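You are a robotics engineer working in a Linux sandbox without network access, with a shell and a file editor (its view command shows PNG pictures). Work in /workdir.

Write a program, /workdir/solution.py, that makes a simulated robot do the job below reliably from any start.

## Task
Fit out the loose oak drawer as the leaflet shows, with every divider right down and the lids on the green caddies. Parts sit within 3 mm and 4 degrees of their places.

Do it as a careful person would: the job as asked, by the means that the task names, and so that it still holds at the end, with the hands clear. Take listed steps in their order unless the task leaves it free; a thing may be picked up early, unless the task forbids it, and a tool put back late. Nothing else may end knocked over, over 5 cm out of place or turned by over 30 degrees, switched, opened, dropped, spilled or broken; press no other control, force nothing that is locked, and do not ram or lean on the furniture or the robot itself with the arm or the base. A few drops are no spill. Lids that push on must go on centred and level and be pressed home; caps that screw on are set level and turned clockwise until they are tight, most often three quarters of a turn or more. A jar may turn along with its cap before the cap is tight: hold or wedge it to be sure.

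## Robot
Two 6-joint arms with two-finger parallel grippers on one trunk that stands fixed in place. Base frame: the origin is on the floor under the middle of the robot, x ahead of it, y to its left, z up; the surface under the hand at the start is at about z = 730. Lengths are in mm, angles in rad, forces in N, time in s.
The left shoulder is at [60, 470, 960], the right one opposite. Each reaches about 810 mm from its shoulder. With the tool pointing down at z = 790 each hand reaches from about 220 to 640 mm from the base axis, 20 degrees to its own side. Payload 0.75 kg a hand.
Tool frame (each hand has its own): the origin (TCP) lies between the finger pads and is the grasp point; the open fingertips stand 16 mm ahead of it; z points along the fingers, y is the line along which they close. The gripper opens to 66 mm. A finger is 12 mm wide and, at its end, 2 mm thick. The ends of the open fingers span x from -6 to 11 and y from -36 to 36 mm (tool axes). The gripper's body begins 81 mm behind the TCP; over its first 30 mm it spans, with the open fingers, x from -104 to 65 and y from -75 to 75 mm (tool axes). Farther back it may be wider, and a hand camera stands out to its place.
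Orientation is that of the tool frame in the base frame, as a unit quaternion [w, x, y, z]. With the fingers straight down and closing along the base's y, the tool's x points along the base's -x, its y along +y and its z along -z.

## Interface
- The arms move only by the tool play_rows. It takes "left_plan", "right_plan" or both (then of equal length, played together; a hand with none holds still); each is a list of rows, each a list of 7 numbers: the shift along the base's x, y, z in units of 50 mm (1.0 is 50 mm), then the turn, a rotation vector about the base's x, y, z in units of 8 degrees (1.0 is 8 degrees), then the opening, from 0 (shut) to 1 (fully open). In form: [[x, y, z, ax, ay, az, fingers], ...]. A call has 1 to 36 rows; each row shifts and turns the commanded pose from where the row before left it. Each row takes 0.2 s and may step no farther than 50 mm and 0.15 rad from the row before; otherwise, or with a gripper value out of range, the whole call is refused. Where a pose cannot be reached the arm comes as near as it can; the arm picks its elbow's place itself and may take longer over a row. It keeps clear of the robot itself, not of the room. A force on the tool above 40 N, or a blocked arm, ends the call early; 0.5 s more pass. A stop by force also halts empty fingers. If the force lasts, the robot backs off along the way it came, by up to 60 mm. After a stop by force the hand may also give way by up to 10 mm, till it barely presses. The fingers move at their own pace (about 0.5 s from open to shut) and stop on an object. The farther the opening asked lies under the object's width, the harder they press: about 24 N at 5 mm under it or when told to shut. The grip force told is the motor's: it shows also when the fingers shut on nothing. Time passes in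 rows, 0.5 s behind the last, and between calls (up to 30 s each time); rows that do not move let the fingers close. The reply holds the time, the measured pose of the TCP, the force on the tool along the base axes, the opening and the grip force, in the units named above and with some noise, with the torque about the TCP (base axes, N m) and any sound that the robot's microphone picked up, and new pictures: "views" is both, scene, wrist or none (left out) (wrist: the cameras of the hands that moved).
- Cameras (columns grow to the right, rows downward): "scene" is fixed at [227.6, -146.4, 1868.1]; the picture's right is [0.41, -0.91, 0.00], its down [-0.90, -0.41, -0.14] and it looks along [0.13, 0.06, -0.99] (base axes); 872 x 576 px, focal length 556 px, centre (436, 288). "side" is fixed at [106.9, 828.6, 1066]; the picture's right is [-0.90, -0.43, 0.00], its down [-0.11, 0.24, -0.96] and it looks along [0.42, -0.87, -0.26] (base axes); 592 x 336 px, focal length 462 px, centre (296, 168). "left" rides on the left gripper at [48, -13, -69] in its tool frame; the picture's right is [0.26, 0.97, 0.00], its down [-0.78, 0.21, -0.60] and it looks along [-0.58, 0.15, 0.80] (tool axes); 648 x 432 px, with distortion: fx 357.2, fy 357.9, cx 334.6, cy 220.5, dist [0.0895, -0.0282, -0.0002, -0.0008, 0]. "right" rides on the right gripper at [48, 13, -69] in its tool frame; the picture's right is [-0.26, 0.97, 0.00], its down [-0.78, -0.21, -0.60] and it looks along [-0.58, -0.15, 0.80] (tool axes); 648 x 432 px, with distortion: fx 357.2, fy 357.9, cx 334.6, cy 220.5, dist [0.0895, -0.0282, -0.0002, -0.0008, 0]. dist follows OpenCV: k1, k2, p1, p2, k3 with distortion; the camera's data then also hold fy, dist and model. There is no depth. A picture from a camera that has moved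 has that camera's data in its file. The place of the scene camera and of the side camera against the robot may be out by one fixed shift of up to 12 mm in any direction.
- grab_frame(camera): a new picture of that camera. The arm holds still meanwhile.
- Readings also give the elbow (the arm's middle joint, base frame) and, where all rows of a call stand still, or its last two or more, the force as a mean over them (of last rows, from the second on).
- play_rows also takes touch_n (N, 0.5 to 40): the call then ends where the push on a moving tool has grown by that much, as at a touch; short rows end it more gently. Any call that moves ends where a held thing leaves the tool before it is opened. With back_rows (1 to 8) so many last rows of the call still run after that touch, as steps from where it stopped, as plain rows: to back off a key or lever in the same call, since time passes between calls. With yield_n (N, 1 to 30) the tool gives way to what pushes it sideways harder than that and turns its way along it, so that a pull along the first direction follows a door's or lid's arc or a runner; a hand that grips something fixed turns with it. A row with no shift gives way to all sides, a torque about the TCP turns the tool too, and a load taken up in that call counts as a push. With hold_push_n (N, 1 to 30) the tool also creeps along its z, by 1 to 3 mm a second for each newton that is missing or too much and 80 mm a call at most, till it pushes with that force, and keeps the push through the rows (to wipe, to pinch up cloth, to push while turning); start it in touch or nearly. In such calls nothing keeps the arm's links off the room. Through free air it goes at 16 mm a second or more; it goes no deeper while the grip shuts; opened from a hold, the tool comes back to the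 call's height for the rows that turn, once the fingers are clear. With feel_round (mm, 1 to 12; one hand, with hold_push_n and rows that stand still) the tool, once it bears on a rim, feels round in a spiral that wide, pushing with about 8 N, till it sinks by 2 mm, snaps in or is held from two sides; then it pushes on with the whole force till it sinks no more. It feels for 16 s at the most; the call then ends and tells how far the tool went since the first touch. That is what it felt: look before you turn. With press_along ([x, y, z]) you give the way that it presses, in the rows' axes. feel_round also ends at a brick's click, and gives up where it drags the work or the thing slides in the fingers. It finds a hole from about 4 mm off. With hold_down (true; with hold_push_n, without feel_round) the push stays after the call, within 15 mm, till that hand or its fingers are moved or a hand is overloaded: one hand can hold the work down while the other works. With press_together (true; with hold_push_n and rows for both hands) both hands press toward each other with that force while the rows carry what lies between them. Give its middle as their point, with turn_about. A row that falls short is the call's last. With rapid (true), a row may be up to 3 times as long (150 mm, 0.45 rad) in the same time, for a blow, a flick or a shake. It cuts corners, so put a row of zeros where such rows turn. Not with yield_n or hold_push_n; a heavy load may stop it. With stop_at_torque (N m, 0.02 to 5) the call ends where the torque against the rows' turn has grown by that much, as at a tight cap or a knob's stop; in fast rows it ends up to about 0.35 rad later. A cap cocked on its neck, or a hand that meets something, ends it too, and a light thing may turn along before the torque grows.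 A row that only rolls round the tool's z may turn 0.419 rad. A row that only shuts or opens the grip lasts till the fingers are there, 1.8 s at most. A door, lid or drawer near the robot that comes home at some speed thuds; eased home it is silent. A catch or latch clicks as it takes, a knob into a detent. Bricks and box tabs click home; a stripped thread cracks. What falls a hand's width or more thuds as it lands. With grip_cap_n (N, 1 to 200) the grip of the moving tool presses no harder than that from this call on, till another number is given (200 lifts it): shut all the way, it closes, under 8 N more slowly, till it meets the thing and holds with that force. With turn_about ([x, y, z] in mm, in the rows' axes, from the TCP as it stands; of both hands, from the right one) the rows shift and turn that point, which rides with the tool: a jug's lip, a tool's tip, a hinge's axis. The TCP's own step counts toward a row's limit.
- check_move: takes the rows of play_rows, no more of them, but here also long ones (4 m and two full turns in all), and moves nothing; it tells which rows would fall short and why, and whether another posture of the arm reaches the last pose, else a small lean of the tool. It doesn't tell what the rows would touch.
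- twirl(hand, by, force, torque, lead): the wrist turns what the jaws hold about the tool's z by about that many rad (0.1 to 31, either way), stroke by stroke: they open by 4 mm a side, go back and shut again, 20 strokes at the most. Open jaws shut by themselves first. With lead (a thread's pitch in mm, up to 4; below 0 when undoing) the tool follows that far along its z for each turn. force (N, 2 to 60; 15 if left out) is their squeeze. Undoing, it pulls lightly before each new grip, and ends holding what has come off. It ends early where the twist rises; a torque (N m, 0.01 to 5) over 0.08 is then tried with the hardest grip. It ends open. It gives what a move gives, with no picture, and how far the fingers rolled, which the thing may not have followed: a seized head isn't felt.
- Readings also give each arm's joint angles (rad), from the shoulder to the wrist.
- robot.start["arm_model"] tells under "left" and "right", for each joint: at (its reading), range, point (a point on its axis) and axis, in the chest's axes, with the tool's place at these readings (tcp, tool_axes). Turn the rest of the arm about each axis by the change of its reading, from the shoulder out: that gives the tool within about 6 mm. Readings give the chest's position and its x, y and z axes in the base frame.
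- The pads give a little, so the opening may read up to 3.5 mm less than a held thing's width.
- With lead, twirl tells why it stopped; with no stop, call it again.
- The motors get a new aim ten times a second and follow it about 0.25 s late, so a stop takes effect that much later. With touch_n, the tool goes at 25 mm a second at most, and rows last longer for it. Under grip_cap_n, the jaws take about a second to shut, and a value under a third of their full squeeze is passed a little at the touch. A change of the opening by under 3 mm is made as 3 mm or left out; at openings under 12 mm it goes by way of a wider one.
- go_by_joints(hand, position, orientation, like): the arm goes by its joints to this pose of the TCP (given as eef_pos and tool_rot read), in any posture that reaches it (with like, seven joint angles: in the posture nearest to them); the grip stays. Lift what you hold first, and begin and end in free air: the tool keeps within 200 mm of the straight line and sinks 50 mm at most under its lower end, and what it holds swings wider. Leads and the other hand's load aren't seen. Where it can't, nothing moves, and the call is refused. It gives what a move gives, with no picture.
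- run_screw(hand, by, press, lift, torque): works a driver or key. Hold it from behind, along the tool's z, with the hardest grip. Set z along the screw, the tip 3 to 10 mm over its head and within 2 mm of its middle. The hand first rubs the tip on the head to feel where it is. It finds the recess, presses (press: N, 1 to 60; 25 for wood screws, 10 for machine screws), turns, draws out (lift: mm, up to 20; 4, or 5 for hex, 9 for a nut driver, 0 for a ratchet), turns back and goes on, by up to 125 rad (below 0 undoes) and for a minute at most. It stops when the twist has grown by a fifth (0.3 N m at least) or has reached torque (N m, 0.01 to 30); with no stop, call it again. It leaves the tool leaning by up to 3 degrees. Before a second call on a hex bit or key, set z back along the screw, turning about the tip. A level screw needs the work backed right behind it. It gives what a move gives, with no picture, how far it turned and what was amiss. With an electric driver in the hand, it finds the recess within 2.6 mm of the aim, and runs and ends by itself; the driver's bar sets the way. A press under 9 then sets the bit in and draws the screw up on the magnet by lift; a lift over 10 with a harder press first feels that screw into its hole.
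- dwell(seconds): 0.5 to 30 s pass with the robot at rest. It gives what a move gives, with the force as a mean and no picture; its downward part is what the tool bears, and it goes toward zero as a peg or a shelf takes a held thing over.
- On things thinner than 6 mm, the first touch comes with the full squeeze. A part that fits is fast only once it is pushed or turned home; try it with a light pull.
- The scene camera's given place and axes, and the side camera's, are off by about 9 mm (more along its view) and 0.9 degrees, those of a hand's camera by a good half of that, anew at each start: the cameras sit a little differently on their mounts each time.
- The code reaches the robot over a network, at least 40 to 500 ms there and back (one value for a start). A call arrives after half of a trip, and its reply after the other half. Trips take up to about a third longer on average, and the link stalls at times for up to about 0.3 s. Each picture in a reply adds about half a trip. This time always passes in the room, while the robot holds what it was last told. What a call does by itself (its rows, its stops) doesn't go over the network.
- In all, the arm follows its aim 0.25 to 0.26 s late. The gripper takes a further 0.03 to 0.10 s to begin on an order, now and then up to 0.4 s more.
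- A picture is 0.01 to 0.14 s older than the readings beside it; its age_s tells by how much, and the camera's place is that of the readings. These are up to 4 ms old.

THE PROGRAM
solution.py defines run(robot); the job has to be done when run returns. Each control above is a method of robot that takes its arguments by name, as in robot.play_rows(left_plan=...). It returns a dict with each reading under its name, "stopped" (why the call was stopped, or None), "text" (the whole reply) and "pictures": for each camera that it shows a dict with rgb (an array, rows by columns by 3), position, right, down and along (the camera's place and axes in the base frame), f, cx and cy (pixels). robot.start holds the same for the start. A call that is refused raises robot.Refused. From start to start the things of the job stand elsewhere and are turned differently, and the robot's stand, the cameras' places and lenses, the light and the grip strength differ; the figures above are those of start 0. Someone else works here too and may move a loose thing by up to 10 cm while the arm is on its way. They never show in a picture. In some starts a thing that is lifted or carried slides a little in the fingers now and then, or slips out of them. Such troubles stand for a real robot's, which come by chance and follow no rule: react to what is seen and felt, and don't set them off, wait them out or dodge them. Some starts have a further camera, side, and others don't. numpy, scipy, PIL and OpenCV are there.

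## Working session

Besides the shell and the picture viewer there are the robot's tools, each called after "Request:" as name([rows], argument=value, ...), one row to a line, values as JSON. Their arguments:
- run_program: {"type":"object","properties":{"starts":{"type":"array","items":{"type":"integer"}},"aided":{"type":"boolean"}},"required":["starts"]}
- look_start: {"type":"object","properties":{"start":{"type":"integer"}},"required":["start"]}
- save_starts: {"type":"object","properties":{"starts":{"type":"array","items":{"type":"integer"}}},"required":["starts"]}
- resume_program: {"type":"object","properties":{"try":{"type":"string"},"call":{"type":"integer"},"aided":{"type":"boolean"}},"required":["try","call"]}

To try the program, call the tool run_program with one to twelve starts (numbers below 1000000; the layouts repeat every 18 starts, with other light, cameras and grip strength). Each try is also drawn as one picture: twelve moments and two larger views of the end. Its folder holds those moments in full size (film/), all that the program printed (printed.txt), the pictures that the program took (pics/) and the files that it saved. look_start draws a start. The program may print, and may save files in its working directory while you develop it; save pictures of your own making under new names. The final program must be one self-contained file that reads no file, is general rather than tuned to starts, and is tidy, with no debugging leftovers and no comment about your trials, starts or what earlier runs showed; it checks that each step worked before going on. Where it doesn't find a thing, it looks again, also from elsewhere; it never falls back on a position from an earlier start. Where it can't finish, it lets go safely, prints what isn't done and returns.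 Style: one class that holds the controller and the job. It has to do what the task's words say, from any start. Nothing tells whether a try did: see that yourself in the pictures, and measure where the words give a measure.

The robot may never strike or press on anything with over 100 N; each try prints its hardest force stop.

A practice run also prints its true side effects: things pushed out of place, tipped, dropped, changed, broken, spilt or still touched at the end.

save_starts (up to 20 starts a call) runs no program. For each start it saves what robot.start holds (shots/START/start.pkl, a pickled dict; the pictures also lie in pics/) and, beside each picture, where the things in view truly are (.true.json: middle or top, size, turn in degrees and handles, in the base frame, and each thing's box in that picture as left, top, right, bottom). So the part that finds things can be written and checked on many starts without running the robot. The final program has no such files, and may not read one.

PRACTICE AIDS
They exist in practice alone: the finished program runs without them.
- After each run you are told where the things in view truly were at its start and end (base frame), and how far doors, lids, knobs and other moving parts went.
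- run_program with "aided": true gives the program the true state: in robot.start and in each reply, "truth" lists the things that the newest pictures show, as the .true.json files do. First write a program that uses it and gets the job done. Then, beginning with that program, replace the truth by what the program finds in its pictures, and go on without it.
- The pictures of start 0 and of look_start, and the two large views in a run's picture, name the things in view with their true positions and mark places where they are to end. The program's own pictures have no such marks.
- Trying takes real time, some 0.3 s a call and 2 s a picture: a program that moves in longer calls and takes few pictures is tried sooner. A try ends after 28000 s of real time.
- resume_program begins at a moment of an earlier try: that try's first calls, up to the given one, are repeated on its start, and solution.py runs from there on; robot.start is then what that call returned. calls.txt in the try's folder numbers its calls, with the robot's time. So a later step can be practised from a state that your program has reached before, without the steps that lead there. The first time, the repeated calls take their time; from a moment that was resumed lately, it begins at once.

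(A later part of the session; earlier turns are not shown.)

```bash
cd /workdir; cat src/25_arm.py src/30_vision.py
```

```text
# ---------------------------------------------------------------- the arm

SIDE = {"left": -1, "right": 1}
OTHER = {"left": "right", "right": "left"}
DOWN = turn(Y, 180)      # fingers straight down, closing along the base's y
FULL_OPENING = 66.0
UPPER_ARM, FOREARM, HAND = np.array([60.0, 0, 300]), 300.0, 199.7
TIP_CORNER = np.array([7.0, 1.0, 16.0])   # the fingertip's corner nearest the camera, with shut jaws


def shoulder(hand):
    return np.array([60.0, -470.0 * SIDE[hand], 960.0])


def links(hand, joints):
    """The frames of the six joints, then that of the tool."""
    angles = np.degrees(joints) * [SIDE[hand], 1, 1, SIDE[hand], 1, SIDE[hand]]
    frames = [pose(shoulder(hand))]
    for shift, axis, angle in zip((0 * Z, 0 * Z, UPPER_ARM, FOREARM * Z, 0 * Z, 0 * Z), (Z, Y, Y, Z, Y, Z), angles):
        frames.append(frames[-1] @ pose(shift) @ turn(axis, angle))
    return frames[1:] + [frames[-1] @ pose(HAND * Z)]


def jacobian(hand, joints):
    """Shift and turn of the tool for each joint's radian."""
    *frames, tool = links(hand, joints)
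    axes = np.array([frame[:3, 1] if k in (1, 2, 4) else frame[:3, 2] * SIDE[hand] for k, frame in enumerate(frames)])
    return np.c_[np.cross(axes, [tool[:3, 3] - frame[:3, 3] for frame in frames]), axes].T


def wrist(tool):
    return tool[:3, 3] - HAND * tool[:3, 2]


def stretch(hand, tool):
    """Distance from shoulder to wrist; the arm is straight at 606 mm."""
    return np.linalg.norm(wrist(tool) - shoulder(hand))


def joints_for(hand, tool):
    """Joint angles for a tool pose, with the elbow up."""
    upper, lean = np.linalg.norm(UPPER_ARM), np.arctan2(UPPER_ARM[0], UPPER_ARM[2])
    span = wrist(tool) - shoulder(hand)
    bend = np.arccos(np.clip((span @ span - upper ** 2 - FOREARM ** 2) / (2 * upper * FOREARM), -1, 1))
    swing = np.arctan2(span[1], span[0])
    lift = np.arctan2(np.hypot(*span[:2]), span[2]) - np.arctan2(FOREARM * np.sin(bend), upper + FOREARM * np.cos(bend))
    rest = (turn(Z, np.degrees(swing)) @ turn(Y, np.degrees(lift + bend)))[:3, :3].T @ tool[:3, :3]
    roll, pitch, twist = np.arctan2(rest[1, 2], rest[0, 2]), np.arccos(rest[2, 2]), np.arctan2(rest[2, 1], -rest[2, 0])
    return np.array([swing * SIDE[hand], lift - lean, bend + lean, roll * SIDE[hand], pitch, twist * SIDE[hand]])


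def block(xs, ys, zs):
    return np.array(list(itertools.product(xs, ys, zs)), float)


def finger_hulls(opening):
    """Corner points of the two fingers, in tool axes."""
    finger = np.r_[block((-3, 7), (0, 2), [16]), block((-19, 21), (3, 17), [-20]),
                   block((-25, 27), (5, 25), [-44]), block((-19, 19), (7, 25), [-70])] + Y * opening / 2
    return [finger, finger * [1, -1, 1]]


BODY_HULLS = [block((-32, 34), (-76, 76), (-70, -106)), block((30, 68), (-26, 26), (-64, -88)),
              block((-106, -25), (-24, 24), (-88, -134)), block((-36, 36), (-36, 36), (-100, -225))]


def arm_hulls(hand, tool, opening):
    """Point sets in the base frame whose convex hulls cover the arm."""
    hulls = [place(tool, hull) for hull in finger_hulls(opening) + BODY_HULLS]
    frames = links(hand, joints_for(hand, tool))
    cube = block(*[(-45, 45)] * 3)
    for near, far in ((1, 2), (2, 3)):
        hulls.append(np.r_[place(frames[near], cube), place(frames[far], cube)])
    return hulls


# ---------------------------------------------------------------- pictures

def make_view(picture):
    """A picture with its camera; `free` marks the pixels that the robot itself does not cover."""
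    left, _, right = np.linalg.svd(np.array([picture["right"], picture["down"], picture["along"]]).T)
    rgb = np.asarray(picture["rgb"])
    return Record(pose=pose(picture["position"], left @ right), rgb=rgb,
                  image=cv2.GaussianBlur(rgb.astype(np.float32), (0, 0), 0.6),
                  focal=np.array([picture["f"], picture.get("fy", picture["f"])]),
                  centre=np.array([picture["cx"], picture["cy"]]) - 0.5,
                  dist=np.array(picture.get("dist", np.zeros(5)), float),
                  free=np.ones(rgb.shape[:2], bool), gain=np.ones(3))


def project(view, points, camera=None):
    """Pixels of points; what lies behind the camera or far beside it lands outside the picture."""
    camera = view.pose if camera is None else camera
    local = (points - camera[..., None, :3, 3]) @ camera[..., :3, :3]
    flat = np.clip(local[..., :2] / np.maximum(local[..., 2:], 1e-3), -30, 30)
    square = np.minimum((flat * flat).sum(-1, keepdims=True), 2.0)
    return flat * (1 + view.dist[0] * square + view.dist[1] * square ** 2) * view.focal + view.centre


def sight_lines(view, pixels):
    """Unit directions of pixels, in base axes."""
    bent = flat = (pixels - view.centre) / view.focal
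    for _ in range(4):
        square = (flat * flat).sum(-1, keepdims=True)
        flat = bent / (1 + view.dist[0] * square + view.dist[1] * square ** 2)
    return unit(np.concatenate([flat, np.ones_like(flat[..., :1])], -1)) @ view.pose[:3, :3].T


def lookup(table, pixels, outside=0):
    """Entries of a table of the picture's size at the nearest pixels."""
    column, row = np.moveaxis(np.rint(pixels).astype(int), -1, 0)
    inside = (column >= 0) & (column < table.shape[1]) & (row >= 0) & (row < table.shape[0])
    values = table[row * inside, column * inside]
    values[~inside] = outside
    return values


def edge_samples(view, thing, world, spacing):
    """Points on the thing's edges that the view shows: places, directions, and the colour step to expect."""
    eye, edges = view.pose[:3, 3], place(thing.pose, thing.shape.edges)
    spans = edges[:, 1] - edges[:, 0]
    length = np.linalg.norm(np.cross(spans, unit(edges.mean(1) - eye)), axis=1)
    pixels = length * view.focal[0] / np.linalg.norm(edges.mean(1) - eye, axis=1)
    counts = np.minimum(np.where(pixels > 3, np.ceil(pixels / spacing), 0), 80).astype(int)
    which = np.repeat(np.arange(len(edges)), counts)
    share = (np.arange(len(which)) - np.repeat(np.cumsum(counts) - counts, counts) + 0.5) / counts[which]
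    points, along = edges[which, 0] + spans[which] * share[:, None], unit(spans[which])
    keep = lookup(view.free, project(view, points))
    points, along = points[keep], along[keep]
    distance = np.linalg.norm(points - eye, axis=1)
    keep = cast(world, eye, unit(points - eye))[0] > distance - 0.2
    points, along, distance = points[keep], along[keep], distance[keep]
    across = unit(np.cross(along, points - eye)) * (1.3 * distance / view.focal[0])[:, None]
    _, material, up = cast(world, eye, unit(np.r_[points - across, points + across] - eye))
    colours = (shade(material, up) * view.gain).reshape(2, -1, 3)
    step = (colours[1] - colours[0]) * (material.reshape(2, -1) != UNKNOWN).all(0)[:, None]
    return Record(points=place(inverse(thing.pose), points), along=along @ thing.pose[:3, :3],
                  across=across @ thing.pose[:3, :3], step=step)


def match_edges(view, thing, samples, reach):
    """Looks across each edge sample for the edge in the picture, up to `reach` pixels off."""
    points = place(thing.pose, samples.points)
    pixels = project(view, points)
    tangent = unit(project(view, place(thing.pose, samples.points + samples.along)) - pixels)
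    normal = tangent[:, ::-1] * [-1, 1]
    side = project(view, place(thing.pose, samples.points + samples.across)) - pixels
    normal *= np.sign((side * normal).sum(1))[:, None]
    stops = np.arange(-np.ceil(reach) - 1, np.ceil(reach) + 1.1, 0.5)
    line = pixels[:, None] + stops[:, None] * normal[:, None]
    profile = sum(cv2.remap(view.image, (line + shift * tangent[:, None]).astype(np.float32), None,
                            cv2.INTER_CUBIC, borderMode=cv2.BORDER_REPLICATE) for shift in (-1.5, 0, 1.5)) / 3
    slope = profile[:, 2:] - profile[:, :-2]
    contrast = np.linalg.norm(samples.step, axis=1)
    signed = contrast > 25
    response = np.where(signed[:, None], (slope * unit(samples.step)[:, None]).sum(2),
                        0.6 * np.linalg.norm(slope, axis=2))
    middle, stops = response[:, 1:-1], stops[2:-2]
    peak = (middle >= response[:, :-2]) & (middle > response[:, 2:]) & (middle > 2.5)
    peak &= lookup(view.free, line[:, 2:-2])
    score = peak * np.sqrt(np.abs(middle)) * np.exp(-(stops / (reach + 0.5)) ** 2)
    best, rows = score.argmax(1), np.arange(len(points))
    before, top, after = (response[rows, best + k] for k in range(3))
    error = stops[best] + 0.25 * (before - after) / np.minimum(before - 2 * top + after, -1e-6)
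    weight = (score.max(1) > 0) * np.minimum(top / 14, 1) * np.where(signed, 1, 0.6 if reach < 3.5 else 0.2)
    depth = (points - view.pose[:3, 3]) @ view.pose[:3, 2]
    lever = normal @ view.pose[:3, :2].T
    lever -= ((points - view.pose[:3, 3]) * lever).sum(1, keepdims=True) / depth[:, None] * view.pose[:3, 2]
    return Record(points=points, error=np.where(weight > 0, error, 9), weight=weight, contrast=contrast,
                  lever=lever * (view.focal[0] / depth)[:, None])


def fit(views, things, world, doubts, reaches, spacing=6):
    """Moves cameras and things until the things' edges lie on the edges in the pictures.

    `doubts` pairs each camera or thing that may move with the spread of its present pose. Each of
    them gets the covariance of the result; each thing gets the number of edge samples that were
    `seen` and the share of them that `agree` with the pictures."""
    slot = {id(item): slice(6 * k, 6 * k + 6) for k, (item, _) in enumerate(doubts)}
    origins = [item.pose for item, _ in doubts]
    prior = np.concatenate([doubt for _, doubt in doubts] + [[]]) ** -2.0
    for round_, reach in enumerate(reaches):
        if round_ % 2 == 0:
            pairs = [(view, thing, edge_samples(view, thing, world, spacing)) for view in views for thing in things]
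            pairs = [pair for pair in pairs if len(pair[2].points)]
        rows, errors, weights = [np.zeros((0, len(prior)))], [[]], [[]]
        for thing in things:
            thing.seen, thing.agree = 0.0, 0.0
        for view, thing, samples in pairs:
            match = match_edges(view, thing, samples, reach)
            block = np.zeros((len(match.error), len(prior)))
            for item, sign in ((thing, 1), (view, -1)):
                if id(item) in slot:
                    arm = match.points - item.pose[:3, 3]
                    block[:, slot[id(item)]] = sign * np.c_[match.lever, np.cross(arm, match.lever)]
            rows.append(block)
            errors.append(match.error)
            weights.append(match.weight)
            clear = match.contrast > 35
            thing.seen += clear.sum()
            thing.agree += (clear * (np.abs(match.error) < 1.2) * np.minimum(2 * match.weight, 1)).sum()
        rows, errors, weights = np.concatenate(rows), np.concatenate(errors), np.concatenate(weights)
        drift = np.concatenate([offset(item.pose, origin) for (item, _), origin in zip(doubts, origins)] + [[]])
        step, normal = np.zeros(len(prior)), np.diag(prior)
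        for width in (0.6, 0.4, 0.3, 0.25):
            trust = weights / (1 + ((errors - rows @ step) / (width * reach)) ** 2) ** 2 / max(1, reach / 2)
            normal = (rows.T * trust) @ rows + np.diag(prior)
            step = np.linalg.solve(normal, rows.T @ (trust * errors) - prior * drift)
        for item, _ in doubts:
            item.pose = moved(item.pose, step[slot[id(item)]])
    covariance = np.linalg.inv(normal)
    for item, _ in doubts:
        item.covariance = covariance[slot[id(item)], slot[id(item)]]
    for thing in things:
        thing.agree /= max(thing.seen, 1)


def cover(view, hulls, margin):
    """Takes convex bodies out of the view's free pixels."""
    mask = np.zeros(view.free.shape, np.uint8)
    for hull in hulls:
        depth = (hull - view.pose[:3, 3]) @ view.pose[:3, 2] - 6
        front, back = depth > 0, depth <= 0
        share = (depth[front, None] / (depth[front, None] - depth[back]))[..., None]
        cuts = hull[front, None] * (1 - share) + hull[back] * share
        if front.any():
            pixels = project(view, np.r_[hull[front], cuts.reshape(-1, 3)])
            cv2.fillConvexPoly(mask, cv2.convexHull(pixels.astype(np.int32)), 1)
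    view.free &= cv2.dilate(mask, np.ones((2 * margin + 1,) * 2, np.uint8)) == 0


def render(view, world, pixels):
    """The colours that the known things would give these pixels, where these are and their material."""
    directions = sight_lines(view, pixels)
    reach, material, up = cast(world, view.pose[:3, 3], directions)
    return shade(material, up), view.pose[:3, 3] + directions * np.minimum(reach, 5e3)[:, None], material


def pixel_grid(view, pitch):
    pixels = np.stack(np.meshgrid(*[np.arange(pitch // 2, n, pitch) for n in view.free.shape[::-1]]), -1)
    return pixels.reshape(-1, 2).astype(float)


def tone(colours):
    """Two hues and a brightness, each scaled by how much it varies over one surface."""
    red, green, blue = np.moveaxis(np.log(colours + np.float32(12)), -1, 0)
    return np.stack([(red - green) / 0.08, (green - blue) / 0.09, (red + green) / 0.55], -1)


def balance(view, world):
    """Finds the camera's gain in each colour from the known surfaces in the view."""
    pixels = pixel_grid(view, 10)
    pixels = pixels[lookup(view.free, pixels)]
    colours, _, material = render(view, world, pixels)
    seen = lookup(view.image, pixels)
    usable = (material != UNKNOWN) & (seen.max(1) < 250)
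    if usable.sum() > 30:
        ratio = np.log((seen[usable] + 4) / (colours[usable] + 4))
        view.gain = np.exp(np.median(ratio[:, 1]) + np.median(ratio - ratio[:, 1:2], axis=0))


def aim(view, world, degrees):
    """Turns a badly known camera until the known surfaces have the colours that the picture shows there."""
    pixels = pixel_grid(view, 12)
    colours, points, material = render(view, world, pixels)
    expected, points = tone(colours[material != UNKNOWN]), points[material != UNKNOWN]
    picture = tone(cv2.GaussianBlur(view.image, (0, 0), 1.5))
    for width, count in ((degrees, 13), (degrees / 4, 7)):
        angles = np.radians(np.linspace(-width, width, count))
        turns = Rotation.from_rotvec(block(angles, angles, angles[::2])).as_matrix()
        cameras = np.tile(view.pose, (len(turns), 1, 1))
        cameras[:, :3, :3] = view.pose[:3, :3] @ turns
        spots = project(view, points, cameras)
        shown = lookup(view.free, spots)[..., None]
        gap = lookup(picture, spots) - expected
        gap -= (gap * shown).sum(1, keepdims=True) / np.maximum(shown.sum(1, keepdims=True), 1)
        cost = (np.minimum((gap * gap).sum(2, keepdims=True), 9) * shown).sum((1, 2))
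        view.pose = cameras[np.argmin((cost + 900) / (shown.sum((1, 2)) + 100))]


def find_mount(views, mount, opening):
    """Where a hand's camera sits on the tool, from the fingertips in pictures with different backgrounds."""
    view = Record(**{**vars(views[0]), "pose": mount})
    brightest = np.max([v.image.max(2) for v in views], axis=0)
    dark = (brightest < 0.55 * np.percentile(brightest, 80)).astype(np.uint8)
    _, labels = cv2.connectedComponents(cv2.morphologyEx(dark, cv2.MORPH_OPEN, np.ones((3, 3), np.uint8)))
    rows, targets = [], []
    for side, finger in zip((1, -1), finger_hulls(opening)):
        corner = TIP_CORNER * [1, side, 1] + Y * side * opening / 2
        inside = lookup(labels, project(view, np.linspace(finger[:4].mean(0), finger[4:8].mean(0), 30)))
        if not inside.any():
            return None
        pixels = np.argwhere(labels == np.bincount(inside[inside > 0]).argmax())[:, ::-1]
        pixels = pixels[np.linalg.norm(pixels - project(view, corner[None]), axis=1) < 70]
        if not len(pixels):
            return None
        line = sight_lines(view, pixels[np.argmin(pixels @ [0.6 * side, 1])] - [0.5 * side, 0.5])
        rows.append(np.eye(3) - np.outer(line, line))
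        targets.append(rows[-1] @ corner)
    position, misfit = np.linalg.lstsq(np.vstack(rows), np.concatenate(targets), rcond=None)[:2]
    plausible = misfit[0] < 2 and np.linalg.norm(position - mount[:3, 3]) < 18
    return pose(position, mount[:3, :3]) if plausible else None
```

```bash
cd /workdir; cat dev/lib.py dev/base.py; echo ------; cat dev/t17.py
```

```text
import glob,pickle,json,sys
for f in sorted(glob.glob('/workdir/src/*.py')): exec(compile(open(f).read(),f,'exec'))
np.set_printoptions(linewidth=200,suppress=True,precision=2)
def pics(run,tag=None):
    out=[]
    for e in pickle.load(open(f'runs/{run}/log.pkl','rb')):
        if (tag is None or e['tag']==tag) and e['rep'].get('pictures'):
            for c,p in e['rep']['pictures'].items(): out.append((c,p,e))
    return out
def save(im,n='pics/a.png'): cv2.imwrite(n,im[...,::-1])
def tile(ims,cols):
    h=max(i.shape[0] for i in ims);w=max(i.shape[1] for i in ims)
    W=np.zeros((h*((len(ims)+cols-1)//cols),w*cols,3),np.uint8)
    for k,i in enumerate(ims): W[k//cols*h:k//cols*h+i.shape[0],k%cols*w:k%cols*w+i.shape[1]]=i
    return W
def draw(view,things,world,scale=1.5,label=''):
    im=view.rgb.copy(); im[~view.free]=im[~view.free]//2+[40,0,40]
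    im=cv2.resize(im,None,fx=scale,fy=scale,interpolation=cv2.INTER_CUBIC)
    for t in things:
        s=edge_samples(view,t,world,4)
        for u in (project(view,place(t.pose,s.points))+.5)*scale-.5: cv2.circle(im,tuple((u*16).round().astype(int)),12,(0,0,255),-1,cv2.LINE_AA,4)
    cv2.putText(im,label,(4,14),0,.5,(255,255,0))
    return im
NAMES={'lane divider':'lane divider','one-slot divider':'one-slot divider','long walnut divider':'long divider','short walnut divider':'short divider','painted caddy':'green caddy','walnut caddy':'walnut caddy','caddy lid':'lid','loose oak drawer':'drawer','drawer kit board':'board'}
def from_truth(T):
    out=[]
    for x in T:
        if x['name'] not in NAMES: continue
        k=NAMES[x['name']]; P=pose(x['centre'])@turn(Z,x['yaw'])
        if k=='drawer': P=P@turn(Z,180)@pose([0,-23.5,-50])
        if k=='board': P=P@turn(Z,90)@pose([0,0,-2])
        if k=='lid': P=P@pose([0,0,-7.5])
        t=make_thing(SHAPES[k],P); t.tilt=x['tilt']; out.append(t)
    return out
def truth(s): return from_truth(json.load(open(f'shots/{s}/pics/000_scene.true.json'))['things'])
def toolread(rep,h):
    w,x,y,z=rep[h+'_tool_rot']; return pose(rep[h+'_eef_pos'],Rotation.from_quat([x,y,z,w]).as_matrix())
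def plot(series,w=600,h=300,title=''):
    im=np.full((h,w,3),255,np.uint8); allx=np.concatenate([s[0] for s in series]); ally=np.concatenate([s[1] for s in series])
    x0,x1,y0,y1=allx.min(),allx.max()+1e-9,ally.min(),ally.max()+1e-9
    cols=[(200,0,0),(0,130,0),(0,0,220),(200,130,0),(150,0,150),(0,150,150),(0,0,0)]
    for k,(x,y) in enumerate(series):
        p=np.c_[40+(np.array(x)-x0)/(x1-x0)*(w-50),h-20-(np.array(y)-y0)/(y1-y0)*(h-40)].astype(np.int32)
        cv2.polylines(im,[p],False,cols[k%7],1,cv2.LINE_AA)
        for u in p: cv2.circle(im,tuple(u),2,cols[k%7],-1)
    if y0<0<y1: y=int(h-20+y0/(y1-y0)*(h-40)); cv2.line(im,(40,y),(w,y),(180,180,180))
    for t,u in (('%.1f'%y1,(0,25)),('%.1f'%y0,(0,h-20)),('%.1f'%x0,(40,h-4)),('%.1f'%x1,(w-50,h-4)),(title,(100,14))): cv2.putText(im,t,u,0,.42,(0,0,0))
    return im
import numpy as np, pickle, json
from scipy.spatial.transform import Rotation as Rot
DOWN = np.array([[-1.,0,0],[0,1,0],[0,0,-1]])
def Rz(d): return Rot.from_euler('z',d,degrees=True).as_matrix()
def Ry(d): return Rot.from_euler('y',d,degrees=True).as_matrix()
def Rx(d): return Rot.from_euler('x',d,degrees=True).as_matrix()
def q2m(q): return Rot.from_quat([q[1],q[2],q[3],q[0]]).as_matrix()
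def m2q(R): q=Rot.from_matrix(R).as_quat(); return [q[3],q[0],q[1],q[2]]
SG={'left':-1,'right':1}
UP=np.hypot(300,60); OFF=np.arctan2(60,300); FORE=300.; TOOL=199.7
def shoulder(h): return np.array([60,-470.*SG[h],960])
def fk(h,q):
    s=SG[h]; d=np.degrees(q)
    A=Rz(s*d[0]); B=A@Ry(d[1]); C=B@Ry(d[2])
    R=C@Rz(s*d[3])@Ry(d[4])@Rz(s*d[5])
    return shoulder(h)+B@[60,0,300]+C@[0,0,FORE]+R@[0,0,TOOL],R
def ik(h,p,R):
    s=SG[h]; w=p-R[:,2]*TOOL-shoulder(h); L=np.linalg.norm(w)
    c=(L*L-UP*UP-FORE*FORE)/(2*UP*FORE)
    if c>1: return None
    e=np.arccos(c); az=np.arctan2(w[1],w[0])
    a=np.arctan2(np.hypot(w[0],w[1]),w[2])-np.arctan2(FORE*np.sin(e),UP+FORE*np.cos(e))
    q2=a-OFF; q4=e+OFF
    M=(Rz(np.degrees(az))@Ry(np.degrees(q2+q4))).T@R
    return np.array([s*az,q2,q4,s*np.arctan2(M[1,2],M[0,2]),np.arccos(M[2,2]),s*np.arctan2(M[2,1],-M[2,0])])
def reach(h,p,R): return np.linalg.norm(np.array(p)-R[:,2]*TOOL-shoulder(h))
class Bot:
    def __init__(s, robot):
        s.r=robot; s.last=robot.start; s.log=[]
        s.cmd={h:[np.array(robot.start[h+'_eef_pos']), q2m(robot.start[h+'_tool_rot']), 1.0] for h in ('left','right')}
        s.log.append(dict(tag='start',h='',cmd=None,rep=dict(robot.start)))
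    def pose(s,h): return np.array(s.last[h+'_eef_pos']), q2m(s.last[h+'_tool_rot'])
    def rows(s,h,p=None,R=None,g=None,step=40,n=None,hold=0):
        p0,R0,g0=s.cmd[h]
        p=p0 if p is None else np.array(p,float); R=R0 if R is None else R; g=g0 if g is None else g
        assert reach(h,p,R)<603,(h,p,reach(h,p,R))
        rv=Rot.from_matrix(R@R0.T).as_rotvec()
        w0=p0-R0[:,2]*TOOL; w1=p-R[:,2]*TOOL
        if n is None: n=int(max(1,np.ceil(np.linalg.norm(p-p0)/step),np.ceil(np.linalg.norm(rv)/0.14)))
        P=[w0+(w1-w0)*k/n+(Rot.from_rotvec(rv*k/n).as_matrix()@R0)[:,2]*TOOL for k in range(n+1)]
        s.cmd[h]=[p,R,g]
        return [list((P[k+1]-P[k])/50)+list(np.degrees(rv)/8/n)+[g] for k in range(n)]+[[0]*6+[g]]*hold
    def go(s,h,p=None,R=None,g=None,step=40,n=None,hold=0,tag='',**kw):
        rows=s.rows(h,p,R,g,step,n,hold)
        for i in range(0,len(rows),36):
            s.last=s.r.play_rows(**{h+'_plan':rows[i:i+36]},**kw)
        s.rec(h,tag)
        return s.last
    def rec(s,h,tag):
        p,R=s.pose(h)
        s.log.append(dict(tag=tag,h=h,cmd=[np.array(a) for a in s.cmd[h]],rep=dict(s.last)))
        print(tag,h,'t %.1f'%s.last['time'],'cmd',s.cmd[h][0].round(1),'err',(p-s.cmd[h][0]).round(1),'rot',np.degrees(Rot.from_matrix(R@s.cmd[h][1].T).as_rotvec()).round(1),'F',s.last[h+'_wrist_force'],'w',s.last[h+'_gripper_width'],s.last[h+'_grasp_force'],s.last['stopped'])
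    def grab(s,cam,tag=''):
        s.last=s.r.grab_frame(camera=cam); s.log.append(dict(tag=tag,h=cam,cmd=None,rep=dict(s.last))); return s.last
    def save(s): pickle.dump(s.log,open('log.pkl','wb'))
def jac(h,q):
    p,R=fk(h,q); J=[]
    for d in np.eye(6)*1e-5:
        p2,R2=fk(h,q+d); J.append(np.r_[(p2-p),Rot.from_matrix(R2@R.T).as_rotvec()]/1e-5)
    return np.array(J).T
------
exec(open('dev/lib.py').read())
C=[o for o in pickle.load(open('dev/cal3.pkl','rb')) if o['a']>.6]
def model(h,q,e,M):
    tool=pose(e[6:9])@links(h,q+e[:6])[-1]
    return tool,tool@moved(M,e[9:])
for s in (14,2):
  for h in SIDE:
    D=[o for o in C if o['s']==s and o['h']==h]
    P=[(p,e) for c,p,e in pics('003_start%d'%s,'cal') if c==h]
    M0=inverse(toolread(P[0][1]['rep'],h))@make_view(P[0][0]).pose
    e=np.zeros(15); S=np.diag(np.r_[np.array([.02,.025,.03,.05,.05,.04]),spread(8,0)[:3],spread(7,1)]**2)
    hist=[]
    for o in D:
        q=joints_for(h,o['T']); e0=e.copy()
        inn=offset(o['v'].pose,model(h,q,e,M0)[1])
        for it in range(2):
            cam=model(h,q,e,M0)[1]
            H=np.array([offset(model(h,q,e+d,M0)[1],cam)/1e-5 for d in np.eye(15)*1e-5]).T
            R=o['v'].covariance*4+np.diag(spread(.5,.1)**2)
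            K=S@H.T@np.linalg.inv(H@S@H.T+R)
            e=e0+K@(offset(o['v'].pose,cam)+H@(e-e0))
        S=S-K@H@S; hist.append((e.copy(),inn))
    print(s,h,'final',e*np.r_[[1e3]*6,[1]*6,[1e3]*3],'find_mount',D[0]['M'][:3,3]-M0[:3,3])
    for n in (1,2,3,4,5,7,10,15):
        err=np.array([offset(model(h,joints_for(h,o['T']),hist[n-1][0],M0)[0],model(h,joints_for(h,o['T']),e,M0)[0]) for o in D])
        print('  ',n,'tcp rms',np.sqrt((err**2).mean(0))*[1,1,1,57,57,57],'mount err',hist[n-1][0][9:12]-e[9:12],'next inn',hist[n][1]*[1,1,1,57,57,57])
```

View /workdir/start0/pics/000_scene.png

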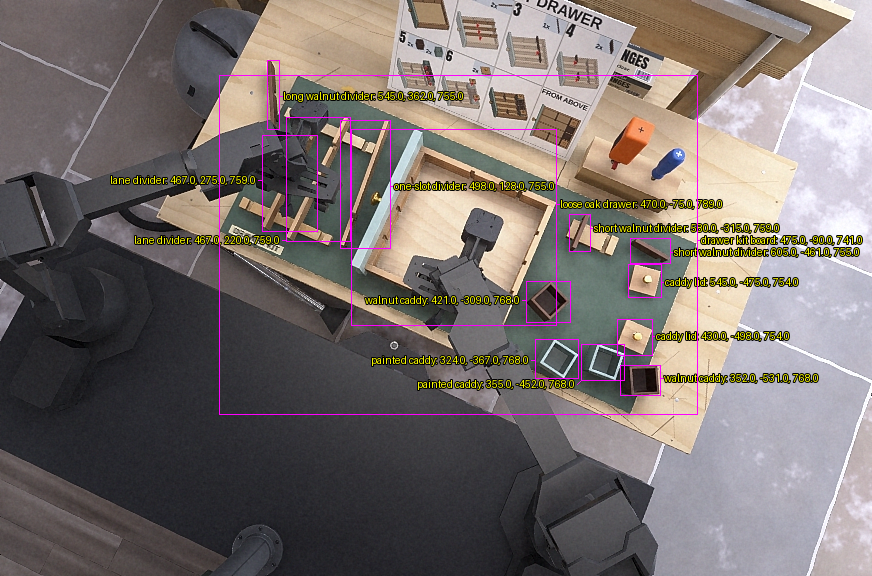

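View /workdir/start0/pics/000_side.png

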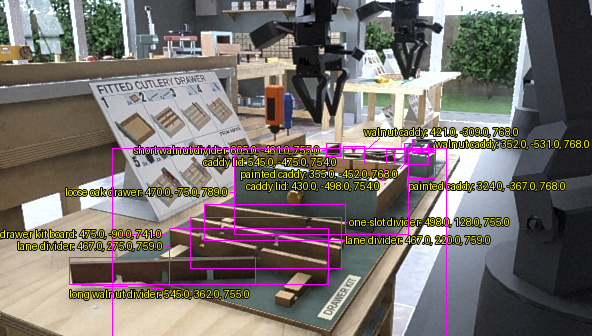

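```bash
cd /workdir; cat dev/e6.py; cat dev/e3.py; python3 -c "
import json
for t in json.load(open('shots/0/pics/000_scene.true.json'))['things']: print(t)"; ls runs/008_start0 runs/008_start0/*|head -40
```

```text
def run(robot):
    b=Bot(robot); h='right'
    import sys; sys.stdout=open('out.txt','w')
    D=[t for t in robot.start['truth'] if 'oak drawer' in t['name']][0]['centre']
    b.go('left',[250,480,1050],DOWN)
    for R in (Rz(0)@DOWN,Rx(25)@Rz(90)@DOWN):
        P=np.array([D[0]-20,D[1]-70,850.])
        b.go(h,P,R,g=0,hold=2,tag='a')
        for z in (800,780,770):
            P[2]=z; b.go(h,P,R,step=8,tag='down')
        while b.last[h+'_wrist_force'][2]<15:
            P[2]-=1.5; b.go(h,P,R,step=8,tag='down')
        q=ik(h,P,R)
        for j,st in ((0,8),(3,20),(4,12)):
            for s in [1]*4+[-1]*8+[1]*4:
                q[j]+=s*st*1e-3; p,R_=fk(h,q); b.go(h,p,R_,tag='j%d'%j)
        b.go(h,[P[0],P[1],850],R)
    b.save(); sys.stdout.flush()
def run(robot):
    b=Bot(robot); h='right'
    import sys; sys.stdout=open('out.txt','w')
    b.go('left',[250,480,1050],DOWN)
    P=np.array([430,-100,900.]); R=Rz(20)@DOWN
    b.go(h,P,R,hold=2,tag='a')
    for k in range(4): b.go(h,hold=5,tag='wait')
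    for ax in range(3):
        for st in [2]*8+[-2]*16+[2]*8:
            P[ax]+=st; b.go(h,P,R,tag='ax%d'%ax)
    for st in [.4]*5+[-.4]*10+[.4]*5:
        R=Rz(st)@R; b.go(h,P,R,tag='yaw')
    b.save(); sys.stdout.flush()
{'name': 'lane divider', 'centre': [467.0, 275.0, 759.0], 'size': [278.0, 8.0, 32.0], 'yaw': 0.0, 'tilt': 0, 'foot_top_z': [743.0, 775.0], 'box': [262, 135, 317, 231]}
{'name': 'one-slot divider', 'centre': [498.0, 128.0, 755.0], 'size': [278.0, 8.0, 32.0], 'yaw': -174.0, 'tilt': 0, 'foot_top_z': [739.0, 771.0], 'box': [340, 120, 390, 248]}
{'name': 'lane divider', 'centre': [467.0, 220.0, 759.0], 'size': [278.0, 8.0, 32.0], 'yaw': 0.0, 'tilt': 0, 'foot_top_z': [743.0, 775.0], 'box': [286, 117, 350, 241]}
{'name': 'long walnut divider', 'centre': [545.0, 362.0, 755.0], 'size': [260.0, 8.0, 32.0], 'yaw': -150.0, 'tilt': 0, 'foot_top_z': [739.0, 771.0], 'box': [267, 60, 279, 129]}
{'name': 'short walnut divider', 'centre': [580.0, -315.0, 759.0], 'size': [75.0, 8.0, 32.0], 'yaw': 0.0, 'tilt': 0, 'foot_top_z': [743.0, 775.0], 'box': [569, 214, 590, 251]}
{'name': 'short walnut divider', 'centre': [605.0, -461.0, 755.0], 'size': [75.0, 8.0, 32.0], 'yaw': -97.0, 'tilt': 0, 'foot_top_z': [739.0, 771.0], 'box': [630, 238, 670, 263]}
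{'name': 'painted caddy', 'centre': [355.0, -452.0, 768.0], 'size': [54.0, 54.0, 58.0], 'yaw': -87.0, 'tilt': 0, 'foot_top_z': [739.0, 797.0], 'box': [581, 344, 624, 380]}
{'name': 'walnut caddy', 'centre': [352.0, -531.0, 768.0], 'size': [54.0, 54.0, 58.0], 'yaw': 116.0, 'tilt': 0, 'foot_top_z': [739.0, 797.0], 'box': [620, 365, 660, 395]}
{'name': 'walnut caddy', 'centre': [421.0, -309.0, 768.0], 'size': [54.0, 54.0, 58.0], 'yaw': 156.0, 'tilt': 0, 'foot_top_z': [739.0, 797.0], 'box': [526, 281, 570, 322]}
{'name': 'painted caddy', 'centre': [324.0, -367.0, 768.0], 'size': [54.0, 54.0, 58.0], 'yaw': -99.0, 'tilt': 0, 'foot_top_z': [739.0, 797.0], 'box': [535, 339, 578, 378]}
{'name': 'caddy lid', 'centre': [430.0, -498.0, 754.0], 'size': [54.0, 54.0, 31.0], 'yaw': -90.0, 'tilt': 0, 'foot_top_z': [739.0, 770.0], 'box': [617, 319, 652, 355]}
{'name': 'caddy lid', 'centre': [545.0, -475.0, 754.0], 'size': [54.0, 54.0, 31.0], 'yaw': -82.0, 'tilt': 0, 'foot_top_z': [739.0, 770.0], 'box': [628, 264, 661, 297]}
{'name': 'loose oak drawer', 'centre': [470.0, -75.0, 789.0], 'size': [294.0, 341.0, 100.0], 'yaw': 180.0, 'tilt': 0, 'foot_top_z': [739.0, 839.0], 'box': [351, 129, 556, 325]}
{'name': 'drawer kit board', 'centre': [475.0, -90.0, 741.0], 'size': [920.0, 380.0, 23.0], 'yaw': -90.0, 'tilt': 0, 'foot_top_z': [730.0, 753.0], 'box': [219, 75, 697, 414]}
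runs/008_start0/calls.txt
runs/008_start0/film.png
runs/008_start0/log.pkl
runs/008_start0/out.txt
runs/008_start0/printed.txt
runs/008_start0/solution.py

runs/008_start0:
calls.txt
film
film.png
log.pkl
out.txt
pics
printed.txt
solution.py

runs/008_start0/film:
00_0s.png
01_11s.png
02_22s.png
03_39s.png
04_51s.png
05_62s.png
06_74s.png
07_86s.png
08_97s.png
09_115s.png
10_128s.png
11_141s.png

runs/008_start0/pics:
000_left.json
000_left.png
000_right.json
000_right.png
000_scene.json
000_scene.png
000_side.json
000_side.png
```

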